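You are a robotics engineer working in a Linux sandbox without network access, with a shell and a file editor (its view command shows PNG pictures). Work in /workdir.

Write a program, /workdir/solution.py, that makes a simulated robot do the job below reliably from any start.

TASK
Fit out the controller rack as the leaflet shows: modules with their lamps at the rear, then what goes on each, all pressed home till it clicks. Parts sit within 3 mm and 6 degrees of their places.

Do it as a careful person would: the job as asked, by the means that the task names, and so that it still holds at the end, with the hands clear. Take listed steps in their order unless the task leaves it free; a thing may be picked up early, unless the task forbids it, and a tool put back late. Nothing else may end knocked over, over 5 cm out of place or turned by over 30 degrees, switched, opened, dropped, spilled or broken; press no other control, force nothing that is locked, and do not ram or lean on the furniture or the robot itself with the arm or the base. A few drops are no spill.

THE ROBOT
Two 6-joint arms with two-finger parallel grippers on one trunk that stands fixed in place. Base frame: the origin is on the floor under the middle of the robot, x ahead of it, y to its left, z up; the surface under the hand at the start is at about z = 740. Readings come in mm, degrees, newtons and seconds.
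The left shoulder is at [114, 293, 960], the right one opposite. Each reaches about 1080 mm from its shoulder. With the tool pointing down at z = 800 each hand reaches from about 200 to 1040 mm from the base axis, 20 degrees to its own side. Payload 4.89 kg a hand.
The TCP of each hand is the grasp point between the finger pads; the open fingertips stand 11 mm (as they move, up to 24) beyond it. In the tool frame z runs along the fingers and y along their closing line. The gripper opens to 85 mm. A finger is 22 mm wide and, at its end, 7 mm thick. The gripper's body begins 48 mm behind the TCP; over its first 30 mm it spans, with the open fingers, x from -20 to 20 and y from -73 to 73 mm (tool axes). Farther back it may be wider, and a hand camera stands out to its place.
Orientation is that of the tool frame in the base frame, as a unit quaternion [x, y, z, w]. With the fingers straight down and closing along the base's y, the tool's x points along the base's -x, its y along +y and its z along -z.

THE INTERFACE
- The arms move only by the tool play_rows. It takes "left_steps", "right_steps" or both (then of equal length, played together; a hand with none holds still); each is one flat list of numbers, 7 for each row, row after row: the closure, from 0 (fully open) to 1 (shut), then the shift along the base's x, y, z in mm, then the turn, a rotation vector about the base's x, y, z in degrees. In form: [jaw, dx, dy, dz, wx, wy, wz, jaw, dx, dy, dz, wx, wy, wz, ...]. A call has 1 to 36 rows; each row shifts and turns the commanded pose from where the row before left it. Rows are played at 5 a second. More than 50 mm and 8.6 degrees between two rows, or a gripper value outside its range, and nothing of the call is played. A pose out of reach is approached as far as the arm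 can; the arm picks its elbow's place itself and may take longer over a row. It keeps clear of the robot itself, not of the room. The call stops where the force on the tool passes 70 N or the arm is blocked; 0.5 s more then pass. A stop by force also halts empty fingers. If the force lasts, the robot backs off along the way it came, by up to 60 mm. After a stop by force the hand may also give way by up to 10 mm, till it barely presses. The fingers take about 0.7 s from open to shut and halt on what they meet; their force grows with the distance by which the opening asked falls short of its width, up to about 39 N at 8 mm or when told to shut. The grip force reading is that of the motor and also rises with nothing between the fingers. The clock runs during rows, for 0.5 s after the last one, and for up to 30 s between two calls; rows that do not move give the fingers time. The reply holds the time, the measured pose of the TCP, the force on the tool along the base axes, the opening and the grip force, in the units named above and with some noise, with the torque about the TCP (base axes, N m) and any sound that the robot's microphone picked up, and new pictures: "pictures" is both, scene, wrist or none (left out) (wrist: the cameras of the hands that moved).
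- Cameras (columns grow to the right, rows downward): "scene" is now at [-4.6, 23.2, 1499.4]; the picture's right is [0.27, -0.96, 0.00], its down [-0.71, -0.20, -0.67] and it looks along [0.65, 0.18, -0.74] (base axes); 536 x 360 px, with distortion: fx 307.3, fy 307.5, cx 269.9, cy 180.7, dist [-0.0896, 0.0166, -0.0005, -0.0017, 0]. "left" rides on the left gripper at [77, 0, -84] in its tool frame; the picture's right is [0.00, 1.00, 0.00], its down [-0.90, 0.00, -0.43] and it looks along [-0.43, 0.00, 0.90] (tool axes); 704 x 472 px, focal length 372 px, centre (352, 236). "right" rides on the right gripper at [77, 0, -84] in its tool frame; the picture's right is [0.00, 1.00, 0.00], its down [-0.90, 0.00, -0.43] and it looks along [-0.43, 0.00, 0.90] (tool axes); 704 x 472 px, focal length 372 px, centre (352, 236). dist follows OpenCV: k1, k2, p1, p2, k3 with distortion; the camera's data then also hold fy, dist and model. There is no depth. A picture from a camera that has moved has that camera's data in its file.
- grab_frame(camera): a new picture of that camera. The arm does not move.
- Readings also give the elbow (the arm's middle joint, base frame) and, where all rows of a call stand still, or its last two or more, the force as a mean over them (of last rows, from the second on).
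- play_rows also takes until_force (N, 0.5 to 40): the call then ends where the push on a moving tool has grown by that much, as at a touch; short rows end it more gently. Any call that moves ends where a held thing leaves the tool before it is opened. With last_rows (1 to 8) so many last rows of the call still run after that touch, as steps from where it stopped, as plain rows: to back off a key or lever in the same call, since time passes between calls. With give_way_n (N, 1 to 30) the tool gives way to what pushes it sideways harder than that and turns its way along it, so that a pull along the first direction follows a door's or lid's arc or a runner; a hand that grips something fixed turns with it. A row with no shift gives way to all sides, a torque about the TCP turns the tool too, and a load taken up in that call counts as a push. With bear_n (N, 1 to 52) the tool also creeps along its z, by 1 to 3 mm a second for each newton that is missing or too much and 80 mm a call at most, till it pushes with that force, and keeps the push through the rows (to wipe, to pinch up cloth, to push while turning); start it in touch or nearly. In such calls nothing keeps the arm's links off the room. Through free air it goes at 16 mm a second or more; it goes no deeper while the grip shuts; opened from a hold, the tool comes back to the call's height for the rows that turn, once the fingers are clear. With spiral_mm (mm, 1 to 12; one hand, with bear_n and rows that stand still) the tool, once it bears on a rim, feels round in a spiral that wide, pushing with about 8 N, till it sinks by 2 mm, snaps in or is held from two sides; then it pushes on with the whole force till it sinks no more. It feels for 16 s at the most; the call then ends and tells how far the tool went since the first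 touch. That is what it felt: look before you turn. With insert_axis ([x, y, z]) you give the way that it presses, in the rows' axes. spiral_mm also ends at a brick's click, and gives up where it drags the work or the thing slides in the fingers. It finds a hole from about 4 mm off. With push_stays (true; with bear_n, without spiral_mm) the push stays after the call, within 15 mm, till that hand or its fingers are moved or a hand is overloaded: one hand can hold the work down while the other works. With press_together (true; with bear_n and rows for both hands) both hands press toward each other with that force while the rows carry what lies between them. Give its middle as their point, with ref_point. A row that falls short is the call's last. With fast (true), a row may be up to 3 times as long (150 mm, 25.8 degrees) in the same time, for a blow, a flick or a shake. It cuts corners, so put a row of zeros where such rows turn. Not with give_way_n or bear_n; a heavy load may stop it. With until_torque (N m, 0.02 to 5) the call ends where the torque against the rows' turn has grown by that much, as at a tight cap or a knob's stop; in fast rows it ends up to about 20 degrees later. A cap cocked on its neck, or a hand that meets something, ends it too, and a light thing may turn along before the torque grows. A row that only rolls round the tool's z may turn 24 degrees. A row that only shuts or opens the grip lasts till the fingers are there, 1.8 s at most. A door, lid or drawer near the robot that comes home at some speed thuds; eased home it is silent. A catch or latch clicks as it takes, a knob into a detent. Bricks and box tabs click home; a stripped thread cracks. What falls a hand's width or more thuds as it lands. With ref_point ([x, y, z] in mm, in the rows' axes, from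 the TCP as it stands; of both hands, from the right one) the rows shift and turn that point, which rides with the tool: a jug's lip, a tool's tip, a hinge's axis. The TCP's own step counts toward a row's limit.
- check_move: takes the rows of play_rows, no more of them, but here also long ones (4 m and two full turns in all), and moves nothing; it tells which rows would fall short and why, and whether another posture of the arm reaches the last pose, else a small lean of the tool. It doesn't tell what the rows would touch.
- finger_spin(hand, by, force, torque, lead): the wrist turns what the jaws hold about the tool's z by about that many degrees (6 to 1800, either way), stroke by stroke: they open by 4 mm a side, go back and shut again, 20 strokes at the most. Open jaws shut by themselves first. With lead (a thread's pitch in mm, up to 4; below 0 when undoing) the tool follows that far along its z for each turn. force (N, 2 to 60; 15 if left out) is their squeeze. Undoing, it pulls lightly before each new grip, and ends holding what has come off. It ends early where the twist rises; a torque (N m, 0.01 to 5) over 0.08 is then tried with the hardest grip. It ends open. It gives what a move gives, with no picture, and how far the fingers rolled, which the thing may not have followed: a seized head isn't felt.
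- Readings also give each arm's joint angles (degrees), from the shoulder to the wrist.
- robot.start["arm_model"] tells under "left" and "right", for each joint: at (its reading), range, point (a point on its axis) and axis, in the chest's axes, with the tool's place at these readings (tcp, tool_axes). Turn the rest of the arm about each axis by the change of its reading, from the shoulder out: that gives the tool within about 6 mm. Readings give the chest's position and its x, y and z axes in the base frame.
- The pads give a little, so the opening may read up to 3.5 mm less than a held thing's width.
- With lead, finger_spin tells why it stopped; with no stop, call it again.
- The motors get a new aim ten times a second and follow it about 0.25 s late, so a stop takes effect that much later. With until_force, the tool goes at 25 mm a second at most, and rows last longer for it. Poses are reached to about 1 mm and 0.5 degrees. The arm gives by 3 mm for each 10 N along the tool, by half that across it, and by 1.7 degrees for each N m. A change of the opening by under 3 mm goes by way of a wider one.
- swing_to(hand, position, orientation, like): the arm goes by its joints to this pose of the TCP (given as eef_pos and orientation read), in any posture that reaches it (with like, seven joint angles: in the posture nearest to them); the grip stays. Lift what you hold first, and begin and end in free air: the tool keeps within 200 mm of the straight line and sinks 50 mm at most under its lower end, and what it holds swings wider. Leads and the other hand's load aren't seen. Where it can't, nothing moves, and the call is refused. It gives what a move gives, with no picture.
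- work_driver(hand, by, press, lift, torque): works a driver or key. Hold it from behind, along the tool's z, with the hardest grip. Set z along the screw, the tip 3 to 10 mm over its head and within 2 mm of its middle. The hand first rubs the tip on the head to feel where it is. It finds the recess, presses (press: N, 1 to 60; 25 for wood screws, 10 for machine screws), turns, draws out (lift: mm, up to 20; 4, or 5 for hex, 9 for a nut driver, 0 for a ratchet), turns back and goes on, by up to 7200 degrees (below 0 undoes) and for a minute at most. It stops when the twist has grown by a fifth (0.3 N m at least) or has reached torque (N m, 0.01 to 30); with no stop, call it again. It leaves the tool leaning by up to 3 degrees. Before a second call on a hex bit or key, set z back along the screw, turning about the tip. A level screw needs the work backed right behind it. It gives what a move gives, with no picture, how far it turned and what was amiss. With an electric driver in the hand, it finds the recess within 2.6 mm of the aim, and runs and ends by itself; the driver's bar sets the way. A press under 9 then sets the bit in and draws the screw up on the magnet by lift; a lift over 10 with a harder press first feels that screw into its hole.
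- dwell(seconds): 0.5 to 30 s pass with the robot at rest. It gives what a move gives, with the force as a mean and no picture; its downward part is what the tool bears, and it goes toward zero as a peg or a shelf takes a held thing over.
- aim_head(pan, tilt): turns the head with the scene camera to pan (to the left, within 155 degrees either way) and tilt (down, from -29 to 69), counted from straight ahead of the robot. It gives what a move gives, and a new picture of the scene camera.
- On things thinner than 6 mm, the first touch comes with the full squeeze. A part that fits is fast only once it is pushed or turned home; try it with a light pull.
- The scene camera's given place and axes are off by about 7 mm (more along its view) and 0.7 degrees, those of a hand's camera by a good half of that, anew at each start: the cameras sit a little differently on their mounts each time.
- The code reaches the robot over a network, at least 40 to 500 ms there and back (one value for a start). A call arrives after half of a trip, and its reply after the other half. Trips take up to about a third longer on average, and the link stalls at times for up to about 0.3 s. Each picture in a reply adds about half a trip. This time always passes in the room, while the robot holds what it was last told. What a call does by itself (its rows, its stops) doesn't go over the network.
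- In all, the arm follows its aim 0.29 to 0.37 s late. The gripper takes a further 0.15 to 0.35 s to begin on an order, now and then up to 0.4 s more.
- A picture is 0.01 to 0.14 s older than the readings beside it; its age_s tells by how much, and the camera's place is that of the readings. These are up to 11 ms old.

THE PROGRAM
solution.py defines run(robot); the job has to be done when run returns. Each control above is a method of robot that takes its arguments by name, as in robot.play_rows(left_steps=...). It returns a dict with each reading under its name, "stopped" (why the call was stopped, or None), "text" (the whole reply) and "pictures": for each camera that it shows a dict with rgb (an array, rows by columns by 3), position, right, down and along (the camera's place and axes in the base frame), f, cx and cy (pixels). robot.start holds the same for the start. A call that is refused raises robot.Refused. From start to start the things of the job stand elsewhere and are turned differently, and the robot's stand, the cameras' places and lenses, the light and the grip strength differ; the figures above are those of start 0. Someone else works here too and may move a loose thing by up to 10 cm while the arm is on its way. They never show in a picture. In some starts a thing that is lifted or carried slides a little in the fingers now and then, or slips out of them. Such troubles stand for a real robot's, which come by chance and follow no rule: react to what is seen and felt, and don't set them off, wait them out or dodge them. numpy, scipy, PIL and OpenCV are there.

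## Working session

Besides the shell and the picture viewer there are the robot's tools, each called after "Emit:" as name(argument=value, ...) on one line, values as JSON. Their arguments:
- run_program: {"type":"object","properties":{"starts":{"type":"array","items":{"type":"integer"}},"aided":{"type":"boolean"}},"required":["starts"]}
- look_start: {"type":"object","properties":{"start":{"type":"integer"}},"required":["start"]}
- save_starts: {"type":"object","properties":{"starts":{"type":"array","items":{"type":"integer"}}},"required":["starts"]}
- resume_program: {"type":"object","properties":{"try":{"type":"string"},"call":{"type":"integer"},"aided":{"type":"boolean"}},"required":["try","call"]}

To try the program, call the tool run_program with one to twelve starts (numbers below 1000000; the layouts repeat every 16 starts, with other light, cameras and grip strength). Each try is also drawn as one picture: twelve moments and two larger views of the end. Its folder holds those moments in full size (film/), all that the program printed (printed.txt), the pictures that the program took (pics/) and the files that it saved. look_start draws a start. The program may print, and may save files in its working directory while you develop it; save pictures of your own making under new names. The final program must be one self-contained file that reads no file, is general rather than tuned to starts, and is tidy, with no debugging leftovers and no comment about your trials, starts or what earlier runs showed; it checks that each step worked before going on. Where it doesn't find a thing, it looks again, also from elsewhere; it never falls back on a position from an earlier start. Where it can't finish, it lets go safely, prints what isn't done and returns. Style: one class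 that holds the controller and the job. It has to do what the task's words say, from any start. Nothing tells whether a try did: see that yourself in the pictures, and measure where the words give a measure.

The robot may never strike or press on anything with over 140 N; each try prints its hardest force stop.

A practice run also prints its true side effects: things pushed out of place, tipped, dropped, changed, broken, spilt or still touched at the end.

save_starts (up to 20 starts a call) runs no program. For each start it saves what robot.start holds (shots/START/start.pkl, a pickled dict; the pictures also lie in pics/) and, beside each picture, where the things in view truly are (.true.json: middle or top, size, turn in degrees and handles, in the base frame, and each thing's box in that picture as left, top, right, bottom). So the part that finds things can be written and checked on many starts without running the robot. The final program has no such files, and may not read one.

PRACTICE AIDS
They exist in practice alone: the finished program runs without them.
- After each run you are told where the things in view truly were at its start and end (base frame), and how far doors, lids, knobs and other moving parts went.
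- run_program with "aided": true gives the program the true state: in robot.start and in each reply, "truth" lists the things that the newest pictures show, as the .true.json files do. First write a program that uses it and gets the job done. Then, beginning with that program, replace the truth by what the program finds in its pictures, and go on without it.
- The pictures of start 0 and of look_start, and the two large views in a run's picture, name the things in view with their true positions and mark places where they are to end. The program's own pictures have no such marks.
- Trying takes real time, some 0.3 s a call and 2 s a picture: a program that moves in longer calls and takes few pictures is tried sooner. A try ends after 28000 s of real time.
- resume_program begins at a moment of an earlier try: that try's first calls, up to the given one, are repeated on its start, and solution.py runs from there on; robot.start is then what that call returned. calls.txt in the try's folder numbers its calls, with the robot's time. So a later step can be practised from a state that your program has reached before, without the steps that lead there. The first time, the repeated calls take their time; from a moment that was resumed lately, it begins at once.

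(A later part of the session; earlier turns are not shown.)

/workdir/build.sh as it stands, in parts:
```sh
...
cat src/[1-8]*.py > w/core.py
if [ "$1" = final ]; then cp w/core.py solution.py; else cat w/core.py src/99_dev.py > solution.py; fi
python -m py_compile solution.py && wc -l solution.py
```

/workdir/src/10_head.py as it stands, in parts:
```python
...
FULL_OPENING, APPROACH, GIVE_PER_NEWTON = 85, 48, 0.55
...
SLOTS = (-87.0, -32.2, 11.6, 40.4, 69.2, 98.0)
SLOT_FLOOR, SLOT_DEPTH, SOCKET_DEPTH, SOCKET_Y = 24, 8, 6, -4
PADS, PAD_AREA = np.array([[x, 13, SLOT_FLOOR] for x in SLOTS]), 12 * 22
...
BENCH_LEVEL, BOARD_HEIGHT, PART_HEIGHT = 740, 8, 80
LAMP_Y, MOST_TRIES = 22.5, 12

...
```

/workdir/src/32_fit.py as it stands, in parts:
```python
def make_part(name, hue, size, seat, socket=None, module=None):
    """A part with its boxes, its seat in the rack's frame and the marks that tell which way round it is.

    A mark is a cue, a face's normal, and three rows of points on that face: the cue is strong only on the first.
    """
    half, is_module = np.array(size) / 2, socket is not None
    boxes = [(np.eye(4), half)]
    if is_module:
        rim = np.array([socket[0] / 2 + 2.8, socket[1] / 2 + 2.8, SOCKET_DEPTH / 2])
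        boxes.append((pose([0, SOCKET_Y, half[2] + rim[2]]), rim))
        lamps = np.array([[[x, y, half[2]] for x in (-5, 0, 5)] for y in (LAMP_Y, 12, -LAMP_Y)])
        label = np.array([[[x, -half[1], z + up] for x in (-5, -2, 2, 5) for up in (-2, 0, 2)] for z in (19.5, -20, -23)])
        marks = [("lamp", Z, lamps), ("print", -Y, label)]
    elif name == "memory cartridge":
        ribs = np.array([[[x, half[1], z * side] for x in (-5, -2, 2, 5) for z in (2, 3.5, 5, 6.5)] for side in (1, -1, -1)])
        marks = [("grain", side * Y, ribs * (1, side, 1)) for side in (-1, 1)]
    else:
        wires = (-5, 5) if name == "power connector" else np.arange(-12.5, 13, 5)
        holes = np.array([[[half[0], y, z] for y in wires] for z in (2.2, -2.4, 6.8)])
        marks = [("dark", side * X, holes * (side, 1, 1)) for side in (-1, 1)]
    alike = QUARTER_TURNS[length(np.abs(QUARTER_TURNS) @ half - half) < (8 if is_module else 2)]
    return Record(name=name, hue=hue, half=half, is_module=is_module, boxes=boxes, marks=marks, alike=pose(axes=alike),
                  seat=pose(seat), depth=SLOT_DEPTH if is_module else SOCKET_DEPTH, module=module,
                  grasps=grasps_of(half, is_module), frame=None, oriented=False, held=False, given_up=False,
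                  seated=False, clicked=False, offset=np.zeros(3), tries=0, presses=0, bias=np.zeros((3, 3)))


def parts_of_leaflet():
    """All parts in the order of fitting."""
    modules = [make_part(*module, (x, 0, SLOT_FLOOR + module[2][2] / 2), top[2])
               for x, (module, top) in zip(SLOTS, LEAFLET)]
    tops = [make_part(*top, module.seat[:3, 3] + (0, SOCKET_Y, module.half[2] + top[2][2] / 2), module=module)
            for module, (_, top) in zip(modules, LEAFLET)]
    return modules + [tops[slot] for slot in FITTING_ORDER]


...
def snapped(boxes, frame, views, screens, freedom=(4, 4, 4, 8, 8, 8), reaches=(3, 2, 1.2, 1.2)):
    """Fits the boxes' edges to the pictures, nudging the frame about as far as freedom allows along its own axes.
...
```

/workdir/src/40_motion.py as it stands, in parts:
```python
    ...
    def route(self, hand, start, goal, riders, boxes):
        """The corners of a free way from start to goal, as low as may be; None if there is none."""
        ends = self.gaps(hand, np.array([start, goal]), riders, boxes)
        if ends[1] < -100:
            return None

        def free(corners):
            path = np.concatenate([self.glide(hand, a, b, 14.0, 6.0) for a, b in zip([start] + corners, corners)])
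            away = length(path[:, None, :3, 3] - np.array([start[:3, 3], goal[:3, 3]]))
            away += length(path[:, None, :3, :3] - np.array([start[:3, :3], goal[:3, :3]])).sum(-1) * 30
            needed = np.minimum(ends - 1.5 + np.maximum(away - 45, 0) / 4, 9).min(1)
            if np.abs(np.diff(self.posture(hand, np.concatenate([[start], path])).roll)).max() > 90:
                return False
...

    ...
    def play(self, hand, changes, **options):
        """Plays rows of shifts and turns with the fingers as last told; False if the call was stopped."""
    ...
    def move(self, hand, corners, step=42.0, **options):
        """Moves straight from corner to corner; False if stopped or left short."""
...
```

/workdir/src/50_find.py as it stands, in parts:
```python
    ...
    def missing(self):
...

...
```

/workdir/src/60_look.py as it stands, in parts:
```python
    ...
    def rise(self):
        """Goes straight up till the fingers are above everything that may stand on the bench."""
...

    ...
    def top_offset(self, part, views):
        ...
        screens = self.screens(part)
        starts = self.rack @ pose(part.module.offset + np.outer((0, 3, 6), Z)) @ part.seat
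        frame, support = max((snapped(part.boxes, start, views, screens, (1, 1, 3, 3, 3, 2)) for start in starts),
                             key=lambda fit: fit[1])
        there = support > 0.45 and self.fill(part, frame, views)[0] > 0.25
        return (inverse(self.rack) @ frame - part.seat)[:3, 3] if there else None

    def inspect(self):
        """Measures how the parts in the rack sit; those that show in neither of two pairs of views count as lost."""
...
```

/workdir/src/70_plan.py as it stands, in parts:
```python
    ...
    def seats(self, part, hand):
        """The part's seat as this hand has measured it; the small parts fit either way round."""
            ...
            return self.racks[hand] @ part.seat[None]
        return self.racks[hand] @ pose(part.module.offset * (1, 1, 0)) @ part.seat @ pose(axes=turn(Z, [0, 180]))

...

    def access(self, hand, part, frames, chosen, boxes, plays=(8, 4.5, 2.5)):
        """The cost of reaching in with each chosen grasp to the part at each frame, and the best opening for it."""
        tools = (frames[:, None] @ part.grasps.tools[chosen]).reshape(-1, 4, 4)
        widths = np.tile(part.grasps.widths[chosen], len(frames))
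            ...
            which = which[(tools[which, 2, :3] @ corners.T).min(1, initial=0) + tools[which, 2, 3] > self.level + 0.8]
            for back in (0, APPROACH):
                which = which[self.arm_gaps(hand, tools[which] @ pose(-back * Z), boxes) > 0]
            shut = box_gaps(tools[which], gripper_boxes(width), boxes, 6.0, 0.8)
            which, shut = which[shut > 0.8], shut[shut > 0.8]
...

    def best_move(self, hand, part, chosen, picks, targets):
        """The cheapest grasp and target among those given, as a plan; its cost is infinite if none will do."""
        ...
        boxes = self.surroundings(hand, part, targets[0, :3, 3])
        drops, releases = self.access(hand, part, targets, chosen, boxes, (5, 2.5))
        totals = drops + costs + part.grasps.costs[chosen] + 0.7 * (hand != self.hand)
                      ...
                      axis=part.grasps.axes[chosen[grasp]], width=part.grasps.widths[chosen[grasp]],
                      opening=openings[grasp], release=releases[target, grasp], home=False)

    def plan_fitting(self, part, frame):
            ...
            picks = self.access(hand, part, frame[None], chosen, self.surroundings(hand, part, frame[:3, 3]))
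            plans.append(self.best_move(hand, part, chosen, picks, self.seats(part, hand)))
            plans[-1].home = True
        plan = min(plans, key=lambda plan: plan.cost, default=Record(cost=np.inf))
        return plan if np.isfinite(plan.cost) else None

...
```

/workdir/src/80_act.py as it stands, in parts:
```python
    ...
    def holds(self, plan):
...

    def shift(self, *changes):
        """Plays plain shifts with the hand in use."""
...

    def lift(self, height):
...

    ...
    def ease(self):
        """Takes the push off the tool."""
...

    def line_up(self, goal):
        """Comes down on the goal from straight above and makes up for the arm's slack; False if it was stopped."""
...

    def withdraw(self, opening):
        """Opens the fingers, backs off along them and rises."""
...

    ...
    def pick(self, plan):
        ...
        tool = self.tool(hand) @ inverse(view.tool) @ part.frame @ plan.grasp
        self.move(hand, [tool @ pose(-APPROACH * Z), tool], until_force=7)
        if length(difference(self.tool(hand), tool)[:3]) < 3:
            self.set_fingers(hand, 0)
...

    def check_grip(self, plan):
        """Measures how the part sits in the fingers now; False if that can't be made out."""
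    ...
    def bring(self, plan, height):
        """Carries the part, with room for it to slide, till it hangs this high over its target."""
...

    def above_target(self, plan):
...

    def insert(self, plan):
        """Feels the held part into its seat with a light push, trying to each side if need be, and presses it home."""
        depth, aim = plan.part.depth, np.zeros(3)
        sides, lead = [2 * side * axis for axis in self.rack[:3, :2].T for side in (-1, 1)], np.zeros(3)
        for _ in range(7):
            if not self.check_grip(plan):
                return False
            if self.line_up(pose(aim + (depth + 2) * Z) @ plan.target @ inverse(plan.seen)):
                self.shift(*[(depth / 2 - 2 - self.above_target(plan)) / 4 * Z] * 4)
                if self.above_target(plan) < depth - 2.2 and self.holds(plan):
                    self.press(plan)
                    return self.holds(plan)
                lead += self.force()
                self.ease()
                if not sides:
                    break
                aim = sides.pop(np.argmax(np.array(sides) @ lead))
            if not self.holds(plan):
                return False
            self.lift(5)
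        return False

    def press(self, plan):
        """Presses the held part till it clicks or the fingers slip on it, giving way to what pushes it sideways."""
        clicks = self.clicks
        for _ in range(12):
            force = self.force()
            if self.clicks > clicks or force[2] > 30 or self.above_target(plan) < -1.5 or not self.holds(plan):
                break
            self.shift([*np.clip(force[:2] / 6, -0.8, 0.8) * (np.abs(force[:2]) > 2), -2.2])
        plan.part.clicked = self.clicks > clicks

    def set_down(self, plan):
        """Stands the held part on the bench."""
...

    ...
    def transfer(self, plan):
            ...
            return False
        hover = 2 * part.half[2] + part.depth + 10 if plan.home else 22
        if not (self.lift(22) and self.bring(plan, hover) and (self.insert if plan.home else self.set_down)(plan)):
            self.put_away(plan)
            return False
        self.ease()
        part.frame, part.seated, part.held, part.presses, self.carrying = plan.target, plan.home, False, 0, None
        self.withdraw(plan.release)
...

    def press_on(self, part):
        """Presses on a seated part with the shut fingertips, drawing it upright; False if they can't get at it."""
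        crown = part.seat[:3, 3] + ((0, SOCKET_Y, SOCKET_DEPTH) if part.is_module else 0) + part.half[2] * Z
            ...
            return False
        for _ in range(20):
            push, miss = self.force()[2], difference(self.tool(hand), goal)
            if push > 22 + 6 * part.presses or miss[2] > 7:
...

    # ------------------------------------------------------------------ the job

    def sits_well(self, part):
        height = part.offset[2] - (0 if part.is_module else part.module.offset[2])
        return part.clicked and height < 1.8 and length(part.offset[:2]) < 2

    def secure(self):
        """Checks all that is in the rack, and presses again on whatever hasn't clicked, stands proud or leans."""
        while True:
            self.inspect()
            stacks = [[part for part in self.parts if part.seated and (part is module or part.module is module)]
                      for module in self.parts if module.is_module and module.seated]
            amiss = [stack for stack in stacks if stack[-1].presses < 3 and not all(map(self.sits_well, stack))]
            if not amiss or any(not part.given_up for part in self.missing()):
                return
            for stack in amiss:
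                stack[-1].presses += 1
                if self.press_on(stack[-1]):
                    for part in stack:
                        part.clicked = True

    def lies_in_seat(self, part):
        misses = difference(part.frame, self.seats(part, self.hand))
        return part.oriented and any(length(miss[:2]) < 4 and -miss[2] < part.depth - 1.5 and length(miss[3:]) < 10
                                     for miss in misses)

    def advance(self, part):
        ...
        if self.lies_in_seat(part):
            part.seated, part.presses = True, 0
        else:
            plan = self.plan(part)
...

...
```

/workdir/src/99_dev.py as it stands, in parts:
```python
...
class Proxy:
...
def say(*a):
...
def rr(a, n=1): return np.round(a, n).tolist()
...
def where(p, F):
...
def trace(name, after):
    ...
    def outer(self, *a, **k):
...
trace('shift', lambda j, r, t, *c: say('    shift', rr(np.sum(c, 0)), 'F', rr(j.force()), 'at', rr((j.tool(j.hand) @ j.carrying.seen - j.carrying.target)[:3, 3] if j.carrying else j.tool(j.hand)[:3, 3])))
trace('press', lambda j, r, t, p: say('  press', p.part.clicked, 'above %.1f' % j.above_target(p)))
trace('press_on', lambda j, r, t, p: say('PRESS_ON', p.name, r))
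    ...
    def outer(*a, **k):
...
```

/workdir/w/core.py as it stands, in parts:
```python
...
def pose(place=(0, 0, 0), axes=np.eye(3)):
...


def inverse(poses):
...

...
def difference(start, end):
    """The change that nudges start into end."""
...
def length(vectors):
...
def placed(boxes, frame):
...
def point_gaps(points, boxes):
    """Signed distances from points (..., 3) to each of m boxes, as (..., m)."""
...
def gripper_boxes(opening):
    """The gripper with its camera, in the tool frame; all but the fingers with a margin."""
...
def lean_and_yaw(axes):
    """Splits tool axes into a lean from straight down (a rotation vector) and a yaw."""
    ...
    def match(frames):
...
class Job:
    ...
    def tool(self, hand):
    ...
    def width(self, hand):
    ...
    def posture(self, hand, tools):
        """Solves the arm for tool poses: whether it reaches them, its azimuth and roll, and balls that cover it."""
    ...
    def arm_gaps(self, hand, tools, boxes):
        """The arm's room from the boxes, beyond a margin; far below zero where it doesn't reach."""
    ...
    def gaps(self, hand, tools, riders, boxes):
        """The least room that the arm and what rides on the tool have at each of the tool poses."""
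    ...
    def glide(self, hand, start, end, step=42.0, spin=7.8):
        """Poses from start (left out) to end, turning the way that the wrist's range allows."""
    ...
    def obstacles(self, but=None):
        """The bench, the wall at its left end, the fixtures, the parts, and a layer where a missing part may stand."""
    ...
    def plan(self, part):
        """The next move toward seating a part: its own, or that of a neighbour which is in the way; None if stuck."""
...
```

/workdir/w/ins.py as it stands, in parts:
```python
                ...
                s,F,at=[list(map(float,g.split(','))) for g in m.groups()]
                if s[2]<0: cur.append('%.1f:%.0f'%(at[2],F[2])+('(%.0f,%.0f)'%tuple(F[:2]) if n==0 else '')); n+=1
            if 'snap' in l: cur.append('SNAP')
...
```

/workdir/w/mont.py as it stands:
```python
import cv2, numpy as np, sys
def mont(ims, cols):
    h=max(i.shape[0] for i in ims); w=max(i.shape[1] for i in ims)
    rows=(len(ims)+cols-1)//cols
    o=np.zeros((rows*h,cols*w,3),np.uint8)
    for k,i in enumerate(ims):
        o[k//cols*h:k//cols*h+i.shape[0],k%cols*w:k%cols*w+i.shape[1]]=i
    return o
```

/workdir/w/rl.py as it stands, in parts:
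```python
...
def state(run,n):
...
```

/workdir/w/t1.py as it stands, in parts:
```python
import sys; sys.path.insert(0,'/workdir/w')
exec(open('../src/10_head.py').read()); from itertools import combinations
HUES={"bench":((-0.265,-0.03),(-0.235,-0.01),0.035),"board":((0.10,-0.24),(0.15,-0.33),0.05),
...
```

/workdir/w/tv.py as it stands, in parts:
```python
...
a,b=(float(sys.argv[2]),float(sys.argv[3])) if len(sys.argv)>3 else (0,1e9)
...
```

View /tmp/m.png

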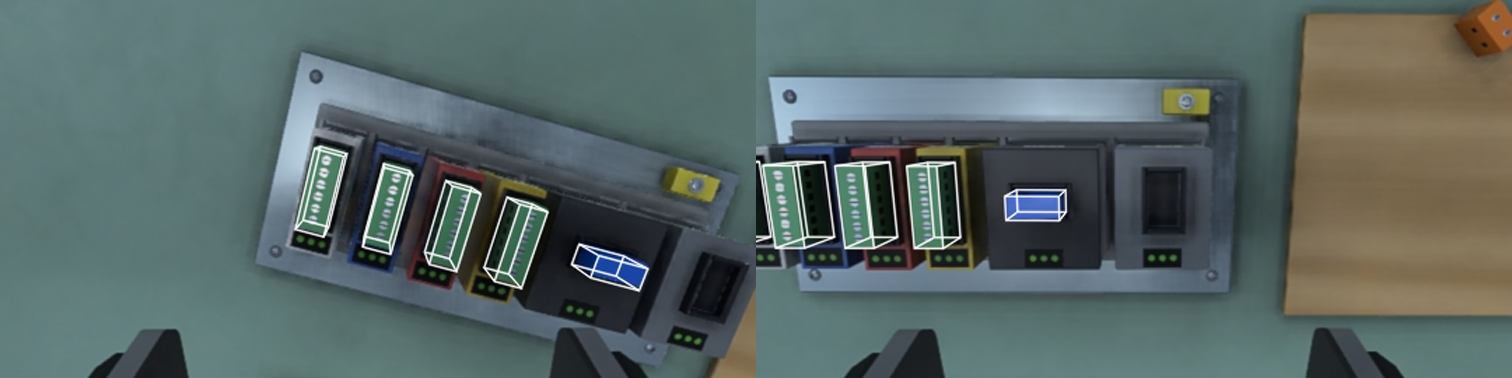

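```bash
cd /workdir/w && export OMP_NUM_THREADS=1 OPENBLAS_NUM_THREADS=1 && python replay.py 012_start4 249 428 && cat > t15.py <<'E'
from rl import *
for n in (249,428):
    j,loc=state('012_start4',n); plan=j.carrying; part=plan.part; hand=plan.hand
    hover=2*part.half[2]+part.depth+10
    load = placed(plan.part.boxes, plan.grip) + placed(plan.part.boxes, pose(8 * Z) @ plan.grip)
    goal=pose(hover*Z)@plan.target@inverse(plan.grip); start=j.tool(hand); riders=gripper_boxes(j.width(hand))+load; boxes=j.obstacles()
    print(n,start[:3,3],j.gaps(hand,np.array([start,goal]),riders,boxes))
    for T in (start,goal):
        up=pose(np.outer([0,25,50,80,110,150],Z))@T; a=j.posture(hand,up)
        print(a.span.round(),a.roll.round(),a.azimuth.round(),j.gaps(hand,up,riders,boxes).round())
E
python t15.py; cd ..; python w/tv.py 012_start7 1055 1470 | cut -c1-150;  python w/tv.py 012_start7 1179 1202 full | cut -c1-150
```

```text
saved 249
saved 428
249 [733.1 335.9 816.3] [14.3704156 15.       ]
[583. 587. 593. 601. 610. 624.] [91. 91. 91. 91. 91. 91.] [-1. -1. -1. -1. -1. -1.] [14. 15. 15. 15. 15. 15.]
[545. 552. 561. 572. 585. 604.] [121. 121. 121. 121. 121. 121.] [-30. -30. -30. -30. -30. -30.] [15. 15. 15. 15. 15. 15.]
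428 [766.9 528.8 792.5] [ 0.08526581 15.        ]
[605. 609. 613. 620. 628. 641.] [6. 6. 6. 6. 6. 6.] [20. 20. 20. 20. 20. 20.] [0. 0. 0. 0. 0. 0.]
[485. 490. 496. 506. 517. 533.] [51. 51. 51. 51. 51. 51.] [-25. -25. -25. -25. -25. -25.] [15. 15. 15. 15. 15. 15.]
1059.4 c666 p124 ! {} the held thing left the tool; the comman ['thud'] [658.1,-6.9,912.9] [0.1,1.3,0.2] 0
1059.4 c666 p124 TRAVEL FAILED left [640,-176,897] [-17.7,-169,-15.8,-0.1,0.2,117]
1059.4 c666 p124 LOST TB [658,-7,913]
1059.4 c666 p124 transfer TB False
1073.2 c673 p127 surveyed t 1 []
1079.8 c677 p129 plan TB left bench cost 10 w 22 askew 90 tilt 45/45 target [467,-143,746]
1120.1 c696 p132 transfer TB True
1129.3 c701 p134 plan TB left bench cost 3.9 w 22 askew 90 tilt 0/0 target [467,-143,746]
1166.9 c720 p137 transfer TB True
1179.4 c725 p139 plan TB right bench cost 10.7 w 34 askew 30 tilt 60/30 target [467,-143,751]
1201.1 c733 p140 LOST TB [466,-144,745]
1201.1 c733 p140 pick False w 50.2 gf 0 False
1201.1 c733 p140 transfer TB False
1224 c741 p143 surveyed t 2 []
1231.9 c745 p145 plan TB right bench cost 11.1 w 34 askew 45 tilt 45/45 target [467,-143,751]
1271 c765 p148 transfer TB True
1282.4 c770 p150 plan TB left HOME cost 4.8 w 34 askew 0 tilt 0/0 target [640,-175,837]
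1325.3 c793 p155 rack ter[1.3,-1.0,-0.5]/1.6,-1,0,1
1333 c797 p157 plan TB left HOME cost 4.2 w 34 askew 0 tilt 0/0 target [641,-204,837]
1410.5 c852 p164 LOST TB [467,-143,856]
1410.5 c852 p164 transfer TB False
1421 c859 p167 surveyed t 2 []
1428.4 c863 p169 plan TB left HOME cost 4.2 w 34 askew 0 tilt 0/0 target [641,-204,837]
1445.5 c871 p171 ! {} the held thing left the tool; the comman ['thud'] [490.6,-150.6,903.2] [-0.6,-0.9,0] 0.2
1445.5 c871 p171 TRAVEL FAILED left [641,-204,894] [150.1,-53.7,-9.3,0.1,0.1,156.9]
1445.5 c871 p171 LOST TB [491,-151,903]
1445.5 c871 p171 transfer TB False
1460.7 c878 p174 surveyed t 2 []
1469.8 c882 p176 plan TB left HOME cost 2.1 w 34 askew 0 tilt 0/0 target [641,-204,837]
1179.4 c725 p139 fit TB [467,-143,746] yaw 7 tilt 90 | err [0.6,0.8,-0.5] dyaw -83.3 tt 90 q 0.96 ev 2.28
1179.4 c725 p139 plan t 3.1 TB right bench cost 10.7 w 34 open 50 rel 44 askew 30 tilt 60/30 at [6,0,-2] target [467,-143,751]
1193.1 c729 p140 confirm True TB [466,-144,745] yaw 7 tilt 90 | err [0.3,0.3,-0.9] dyaw -83.1 tt 90 sup 0.94
1201.1 c733 p140 LOST TB [466,-144,745]
1201.1 c733 p140 pick False w 50.2 gf 0 False
1201.1 c733 p140 transfer TB False
```

```bash
cd /workdir/w && export OMP_NUM_THREADS=1 && cat >> t15.py <<'E'
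    if n==249:
        for h in (100,200):
            up=lambda T: pose([*T[:2,3],start[2,3]+h],T[:3,:3]); corners=[up(start),up(goal),goal]
            path=np.concatenate([j.glide(hand,a,b,14.,6.) for a,b in zip([start]+corners,corners)])
            print(j.gaps(hand,path,riders,boxes).round()); print(j.arm_gaps(hand,path,boxes).round())
        print(len(boxes),[ (b[0][:3,3].round(),b[1]) for b in boxes[:2]], j.arm_gaps(hand,start[None],boxes), lean_and_yaw(start[:3,:3]), lean_and_yaw(goal[:3,:3]))
        a=j.posture(hand,path); g=point_gaps(a.centres,boxes)-a.radii[:,None]; print(np.unravel_index(g.argmin(),g.shape),g.min())
E
python t15.py | sed -n 4,20p; cd ..; python - <<'E'
import pickle,numpy as np
D=pickle.load(open('/workdir/runs/012_start7/log.pkl','rb'))
for n,k,r in D['log'][728:733]:
    print(n,{a:b for a,b in k.items() if 'steps' not in a},np.reshape(k.get('right_steps',[0]*7),(-1,7)).sum(0).round(1),r.get('right_eef_pos'),r.get('right_force'),r['text'][:160].replace('\n',' / '))
E
```

```text
[15. 15. 15. 15. 15. 15. 15. 15. 15. 15. 15. 15. 15. 15. 15. 15. 15. 15.
 15. 15. 15. 15. 15. 15. 15. 15. 15. 15. 15. 15. 15. 15. 15. 15. 15. 15.
 15.]
[175. 181. 187. 189. 189. 189. 189. 188. 192. 196. 199. 203. 206. 209.
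 212. 216. 219. 222. 225. 227. 225. 223. 222. 222. 222. 223. 225. 227.
 230. 233. 237. 241. 246. 234. 223. 213. 202.]
[15. 15. 15. 15. 15. 15. 15. 15. 15. 15. 15. 15. 15. 15. 15. 15. 15. 15.
 15. 15. 15. 15. 15. 15. 15. 15. 15. 15. 15. 15. 15. 15. 15. 15. 15. 15.
 15. 15. 15. 15. 15. 15. 15. 15. 15. 15. 15. 15. 15. 15. 15.]
[175. 182. 189. 189. 189. 189. 189. 188. 188. 188. 188. 188. 188. 188.
 188. 191. 194. 197. 200. 202. 205. 208. 210. 213. 215. 217. 220. 222.
 225. 227. 230. 232. 235. 237. 240. 243. 246. 249. 252. 255. 257. 259.
 261. 263. 266. 262. 250. 237. 225. 213. 202.]
25 [(array([812.,  85., 699.]), array([595. , 397.5,  40. ])), (array([348., 777., 989.]), array([100. , 857.5, 950. ]))] [168.72963017] (array([14.62175442,  0.03126533, -0.        ]), np.float64(90.2450279067299)) (array([14.62175442,  0.03126533, -0.        ]), np.float64(90.2450279067299))
(np.int64(0), np.int64(0), np.int64(6)) 185.39629684155562
428 [766.9 528.8 792.5] [ 0.08526581 15.        ]
[605. 609. 613. 620. 628. 641.] [6. 6. 6. 6. 6. 6.] [20. 20. 20. 20. 20. 20.] [0. 0. 0. 0. 0. 0.]
grab_frame {'camera': 'right'} [0 0 0 0 0 0 0] None None taken
play_rows {'until_force': 7} [  2.1  -1.4  41.5 -24.    0.    0.1  -0.4] [464.5, -160.6, 765.5] [0.9, 0.3, 0.3] clock: 1196.8 / left_eef_pos: [330.3, 311.0, 1129.4] / left_orientation: [0.0, 1.0, -0.001, -0.001] / left_force: [-0.6, 0.4, 0.3] / left_torque: [0.01, 0.01, 0.0] / left
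play_rows {} [1.2 0.  0.  0.  0.  0.  0. ] [464.5, -160.6, 765.5] [0.9, 0.0, -0.2] clock: 1198.2 / left_eef_pos: [330.3, 311.0, 1129.4] / left_orientation: [0.0, 1.0, -0.001, -0.001] / left_force: [0.5, 0.6, 0.0] / left_mean force: [0.26, 0.07, -0.17]
play_rows {} [  1.2  -0.1 -41.5  24.1  -0.   -0.    0. ] [465.9, -202.5, 788.1] [0.0, 0.2, 0.1] clock: 1199.6 / left_eef_pos: [330.3, 311.0, 1129.4] / left_orientation: [0.0, 1.0, -0.001, -0.001] / left_force: [0.2, 0.4, -0.6] / left_torque: [-0.02, 0.0, 0.0] / left
play_rows {} [ 1.2  0.   0.  66.2  0.  -0.   0. ] [465.0, -202.1, 854.1] [-0.7, 0.3, 0.3] clock: 1201.1 / left_eef_pos: [330.3, 310.9, 1129.4] / left_orientation: [0.0, 1.0, -0.001, -0.001] / left_force: [-0.2, -0.2, 0.0] / left_torque: [0.02, 0.03, -0.03] / l
```

```bash
cd /workdir; python - <<'E'
import pickle,numpy as np,glob,re,collections
D=pickle.load(open('/workdir/runs/012_start7/log.pkl','rb'))
for n,k,r in D['log'][727:730]:
    print(n,r.get('right_eef_pos'),r.get('right_orientation'),r.get('right_joint angles'),[l for l in r['text'].splitlines() if not re.match(r'(left|right)_|clock|chest|head ',l)])
C=collections.Counter()
for f in glob.glob('/workdir/runs/012_start*/log.pkl'):
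    for i,(n,k,r) in enumerate(pickle.load(open(f,'rb'))['log']):
        for l in r['text'].splitlines():
            if not re.match(r'(left|right)_|clock|chest|head |taken|picture',l): C[re.sub(r'[\d.]+','#',l)[:150]]+=1
for a,b in C.most_common(20): print(b,a)
E
```

```text
play_rows [467.9, -203.0, 786.9] [0.61, 0.615, 0.353, -0.354] [-18.1, 28.0, 0.0, 137.3, 136.6, 34.8, 56.2] ["right joints allow a turn about the tool's z of: [120.0, -230.0]"]
grab_frame None None None ['taken']
play_rows [464.5, -160.6, 765.5] [0.613, 0.613, 0.354, -0.352] [-12.2, 34.7, 0.0, 138.2, 153.0, 32.2, 66.8] ["right joints allow a turn about the tool's z of: [110.0, -240.0]"]
4908 left joints allow a turn about the tool's z of: [#, -#]
148 right joints allow a turn about the tool's z of: [#, -#]
76 heard: snap
66 stopped in row # (left hand): the force on the tool changed by as much as was asked; the commanded pose now lies on the row's line, as far along as th
6 left joints allow a turn about the tool's z of: [#, #]
4 heard: pop
2 stopped in row # (right hand): the force on the tool changed by as much as was asked; the commanded pose now lies on the row's line, as far along as t
2 heard: thud
2 stopped in row # (left hand): the held thing left the tool; the commanded pose is now the measured one
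```

```bash
cd /workdir && python - <<'E'
import sys; sys.path.insert(0,'w'); from sub import sub
sub('10_head.py',('SOCKET_Y = 24, 8, 6, -4','SOCKET_Y = 24, 8, 6, -5'),('LAMP_Y, MOST_TRIES = 22.5, 12','''LAMP_Y, MOST_TRIES = 22, 12

# Where a part rests on the rim of its seat, it is eased through these offsets: x, y and yaw.
FEELING = np.array([(0, 0, 0), (0, 0, 1), (0, 0, -1), (1.2, 0, 0), (0, 1.2, 0.8), (-1.2, 0, 0), (0, -1.2, -0.8),
                    (0, 0, 2), (0, 0, 0), (0, 0, -2)])'''))
sub('32_fit.py',('tries=0, presses=0, bias','tries=0, bias'),
('''def parts_of_leaflet():''','''def hover_height(part, home):
    """How high over its target a part is brought: over a seat, clear of the neighbours."""
    return 2 * part.half[2] + part.depth + 10 if home else 22


def parts_of_leaflet():'''))
sub('40_motion.py',
('''            away = length(path[:, None, :3, 3] - np.array([start[:3, 3], goal[:3, 3]]))
''','''            away = length(path[:, None, :2, 3] - np.array([start[:2, 3], goal[:2, 3]]))
'''),
('''            needed = np.minimum(ends - 1.5 + np.maximum(away - 45, 0) / 4, 9).min(1)
''','''            needed = np.where(away < 2, ends - 1.5, np.maximum(ends - 1.5, 0) + away / 7).min(1).clip(max=9)
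'''),
('''        """The corners of a free way from start to goal, as low as may be; None if there is none."""''',
'''        """The corners of a free way from start to goal, as low as may be; None if there is none.

        Straight above its ends the way may be as tight as they are; the farther from there, the more room it needs.
        """'''))
sub('60_look.py',
('''        starts = self.rack @ pose(part.module.offset + np.outer((0, 3, 6), Z)) @ part.seat
        frame, support = max((snapped(part.boxes, start, views, screens, (1, 1, 3, 3, 3, 2)) for start in starts),
                             key=lambda fit: fit[1])
''','''        starts = self.rack @ pose(part.module.offset + np.outer((0, 5), Z)) @ part.seat
        frame, support = max((snapped(part.boxes, start, views, screens, (1, 1, 3, 3, 3, 2)) for start in starts),
                             key=lambda fit: fit[1] - 0.05 * part.clicked * fit[0][2, 3])
'''))
sub('70_plan.py',
('part.module.offset * (1, 1, 0)','part.module.offset * (0.8, 0.5, 0)'),
('''    def access(self, hand, part, frames, chosen, boxes, plays=(8, 4.5, 2.5)):
        """The cost of reaching in with each chosen grasp to the part at each frame, and the best opening for it."""
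''','''    def access(self, hand, part, frames, chosen, boxes, plays=(8, 4.5, 2.5), rise=45):
        """The cost of reaching in with each chosen grasp to the part at each frame, and the best opening for it.

        The arm must also reach the grasp when it is higher by rise.
        """
'''),
('''            for back in (0, APPROACH):
                which = which[self.arm_gaps(hand, tools[which] @ pose(-back * Z), boxes) > 0]
''','''            for up, back in [(0, 0), (0, APPROACH), (rise, 0)]:
                which = which[self.arm_gaps(hand, pose(up * Z) @ tools[which] @ pose(-back * Z), boxes) > 0]
'''),
('def best_move(self, hand, part, chosen, picks, targets):','def best_move(self, hand, part, chosen, picks, targets, home=False):'),
('chosen, boxes, (5, 2.5))','chosen, boxes, (5, 2.5), hover_height(part, home) + 22)'),
('release=releases[target, grasp], home=False)','release=releases[target, grasp], home=home)'),
('''self.seats(part, hand)))
            plans[-1].home = True
''','''self.seats(part, hand), home=True))
'''))
s=open('src/80_act.py').read()
def between(s,a,b,new):
    i=s.index(a); k=s.index(b,i); return s[:i]+new+s[k:]
s=between(s,'    def line_up(','    def withdraw(','''    def yielding(self):
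        """A level step that gives way to what pushes the tool sideways."""
        force = self.force() * (1, 1, 0)
        return np.clip(force / 6, -0.8, 0.8) * (np.abs(force) > 2)

    def settle(self, goal, within):
        """Makes up for the arm's slack till the tool is within so many mm of the goal; False if it was stopped."""
        for _ in range(3):
            miss = difference(self.tool(self.hand), goal)
            if length(miss * (1, 1, 0.4, 0.8, 0.8, 1)) > within and not self.play(self.hand, [miss], until_force=6):
                return False
        return True

    def line_up(self, goal):
        """Comes down on the goal from straight above; False if it was stopped."""
        over = pose(max(self.tool(self.hand)[2, 3] - goal[2, 3], 0) * Z) @ goal
        return self.move(self.hand, [over]) and self.move(self.hand, [goal], until_force=6) and self.settle(goal, 0.55)

''')
s=s.replace('''        self.move(hand, [tool @ pose(-APPROACH * Z), tool], until_force=7)
''','''        if self.move(hand, [tool @ pose(-APPROACH * Z), tool], until_force=7):
            self.settle(tool, 1.2)
''')
s=between(s,'    def insert(','    def set_down(','''    def insert(self, plan):
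        """Lines the held part up with its seat and presses it home, aiming to each side if it doesn't go in."""
        for aim in 1.5 * np.array([0 * X, 0 * X, X, -X, Y, -Y]):
            if not self.check_grip(plan):
                return False
            if self.line_up(plan.target @ pose(aim + (plan.part.depth + 2) * Z) @ inverse(plan.seen)) and self.press(plan):
                return self.holds(plan)
            self.ease()
            if not self.holds(plan):
                return False
            self.lift(5)
        return False

    def press(self, plan):
        """Presses the held part till it clicks or the fingers slip on it; False if it stays on the rim of its seat."""
        part, clicks, feeling = plan.part, self.clicks, list(np.diff(FEELING, axis=0))
        self.shift(*[(part.depth / 2 - 2 - self.above_target(plan)) / 4 * Z] * 4)
        for _ in range(24):
            push, above = self.force()[2], self.above_target(plan)
            if self.clicks > clicks or push > 28 or above < -1.5 or not self.holds(plan):
                break
            if above < part.depth - 2.4 or push < (12 if part.is_module else 3.5):
                self.shift(self.yielding() - 2.2 * Z)
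            elif feeling:
                x, y, yaw = feeling.pop(0) / 2
                self.play(self.hand, [[x, y, 0, 0, 0, yaw]] * 2)
            else:
                return False
        part.clicked = self.clicks > clicks
        return True

''')
s=s.replace('''        hover = 2 * part.half[2] + part.depth + 10 if plan.home else 22
        if not (self.lift(22) and self.bring(plan, hover) and (self.insert if plan.home else self.set_down)(plan)):
''','''        deliver = self.insert if plan.home else self.set_down
        if not (self.lift(22) and self.bring(plan, hover_height(part, plan.home)) and deliver(plan)):
''').replace('''part.frame, part.seated, part.held, part.presses, self.carrying = plan.target, plan.home, False, 0, None''','''part.frame, part.seated, part.held, self.carrying = plan.target, plan.home, False, None''')
s=s.replace('''drawing it upright; False if they can't get at it."""''','''drawing it upright; False if it isn't then home."""''')
s=between(s,'''        for _ in range(20):
            push, miss''','    # ------------------------------------------------------------------ the job','''        upright = False
        for _ in range(26):
            push, miss = self.force()[2], difference(self.tool(hand), goal)
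            if push > 23 or miss[2] > 7:
                break
            upright = upright or push > 4 and length(miss[:2]) < 1.2
            self.shift([*np.clip(miss[:2], -1.5, 1.5), -0.6] if push > 4 and not upright else self.yielding() - 2.5 * Z)
        self.ease()
        self.lift(30)
        return push > 23 and miss[2] > 0.5

''')
s=between(s,'    def sits_well(','    def lies_in_seat(','''    def sits_well(self, part):
        return part.clicked and part.offset[2] < 3 and length(part.offset[:2]) < 2

    def secure(self):
        """Checks all that is in the rack, and presses again on whatever hasn't clicked, stands proud or leans.

        A part that stays loose in spite of that is to be fitted anew.
        """
        for presses_left in (3, 2, 1, 0):
            self.inspect()
            stacks = [[part for part in self.parts if part.seated and (part is module or part.module is module)]
                      for module in self.parts if module.is_module and module.seated]
            amiss = [stack for stack in stacks if not all(map(self.sits_well, stack))]
            if not amiss or any(not part.given_up for part in self.missing()):
                return
            for stack in amiss:
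                if not presses_left:
                    stack[-1].seated = stack[-1].clicked
                elif self.press_on(stack[-1]):
                    for part in stack:
                        part.clicked = True

''')
s=s.replace("            part.seated, part.presses = True, 0\n","            part.seated = True\n")
open('src/80_act.py','w').write(s)
sub('99_dev.py',("say('  press', p.part.clicked,","say('  press', r and p.part.clicked,"),
("trace('press',","trace('play', lambda j, r, t, h, c, **k: len(c) == 2 and j.carrying and abs(c[0][5]) + abs(c[0][0]) + abs(c[0][1]) > 0 and list(c[0]) == list(c[1]) and say('    feel', rr(c[0]), 'F', rr(j.force()), 'at', rr((j.tool(h) @ j.carrying.seen - j.carrying.target)[:3, 3])))\ntrace('press',"))
E
grep -n presses src/*.py; ./build.sh; sed -i 's/m=re.search(r.shift \\\[/m=re.search(r"(?:shift|feel) \\[/; s/at \\\[(.\*?)\\\]'"'"',l)/at \\[(.*?)\\]",l)/; s/if s\[2\]<0: cur.append(/if s[2]<0 or "feel" in l: cur.append("~"*("feel" in l)+/' w/ins.py; grep -n "feel" w/ins.py; cd w; export OMP_NUM_THREADS=1 OPENBLAS_NUM_THREADS=1 && (timeout 560 python t9.py 0 1 2 3 4 5 6 7 > /tmp/a.txt 2>&1 & timeout 560 python t9.py 8 9 10 11 12 13 14 15 > /tmp/b.txt 2>&1; wait); cat /tmp/a.txt /tmp/b.txt | sed 's/ tip .*//; s/ o[0-9]* r[0-9]*//' | tr -s ' ' | tr '\n' ';' | sed 's/;\([0-9]* t \)/\n\1/g'
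```

```text
src/80_act.py:99:        """Lines the held part up with its seat and presses it home, aiming to each side if it doesn't go in."""
src/80_act.py:198:        """Checks all that is in the rack, and presses again on whatever hasn't clicked, stands proud or leans.
src/80_act.py:202:        for presses_left in (3, 2, 1, 0):
src/80_act.py:210:                if not presses_left:
1694 solution.py
10:            m=re.search(r"(?:shift|feel) \[(.*?)\] F \[(.*?)\] at \[(.*?)\]",l)
13:                if s[2]<0 or "feel" in l: cur.append("~"*("feel" in l)+'%.1f:%.0f'%(at[2],F[2])+('(%.0f,%.0f)'%tuple(F[:2]) if n==0 else '')); n+=1
0 t 33 n 13 ; terminal l bench c10.0 w34 ask60 tilt 30/60
1 t 38 n 15 ; for power module: analogue l bench c4.6 w56 ask30 tilt 26/30; analogue r HOME c4.3 w56 ask15 tilt 15/15; counter r HOME c3.6 w56 ask15 tilt 15/15; terminal r bench c10.2 w34 ask45 tilt 45/45; terminal r HOME c3.4 w12 ask0 tilt 0/0; terminal l bench c4.3 w12 ask15 tilt 15/15
2 t 37 n 15 ; output m l bench c4.5 w56 ask105 tilt 15/15; output m r bench c8.3 w56 ask45 tilt 45/45; output m r HOME c3.6 w56 ask0 tilt 0/0; analogue r HOME c3.6 w56 ask15 tilt 15/15; counter l bench c4.0 w56 ask0 tilt 0/0; counter r HOME c4.3 w56 ask15 tilt 15/15; terminal r HOME c3.5 w12 ask0 tilt 0/0; terminal r HOME c4.6 w34 ask0 tilt 0/0; terminal r HOME c4.2 w34 ask0 tilt 0/0; terminal r HOME c4.2 w34 ask0 tilt 0/0; memory c r HOME c3.7 w10 ask0 tilt 0/0; power co l HOME c6.9 w24 ask30 tilt 30/30
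3 t 35 n 14 ; terminal l bench c3.9 w22 ask90 tilt 0/0; terminal l bench c10.2 w34 ask45 tilt 45/45
4 t 15 n 12
5 t 33 n 14 ; terminal l bench c4.9 w34 ask90 tilt 0/0; terminal l bench c10.0 w34 ask30 tilt 60/30
6 t 43 n 12 ; analogue r HOME c4.4 w56 ask0 tilt 0/0; counter r HOME c3.6 w56 ask15 tilt 15/15; terminal r HOME c3.4 w12 ask0 tilt 0/0
7 t 39 n 16 ; input mo l bench c4.1 w56 ask90 tilt 0/0; input mo r bench c9.0 w56 ask60 tilt 30/60; input mo r HOME c3.6 w56 ask0 tilt 0/0; memory c l bench c8.0 w22 ask90 tilt 0/0; memory c r bench c12.0 w22 ask30 tilt 60/30; memory c r HOME c3.7 w10 ask0 tilt 0/0; power co r HOME c3.7 w14 ask0 tilt 0/0
8 t 29 n 12
9 t 29 n 13 ; input mo r HOME c4.2 w56 ask0 tilt 0/0; output m r HOME c3.6 w56 ask15 tilt 15/15; analogue r HOME c3.6 w56 ask15 tilt 15/15; counter l bench c4.0 w22 ask0 tilt 0/0; counter r HOME c4.3 w56 ask15 tilt 15/15; terminal r HOME c4.9 w34 ask0 tilt 0/0; memory c r HOME c3.7 w10 ask0 tilt 0/0; power co r HOME c3.6 w14 ask0 tilt 0/0
10 t 29 n 12
11 t 21 n 12 ; power co l HOME c5.6 w14 ask15 tilt 15/15
12 t 21 n 12
13 t 16 n 12
14 t 20 n 12
15 t 24 n 13 ; power co l bench c9.1 w24 ask60 tilt 30/60;
```

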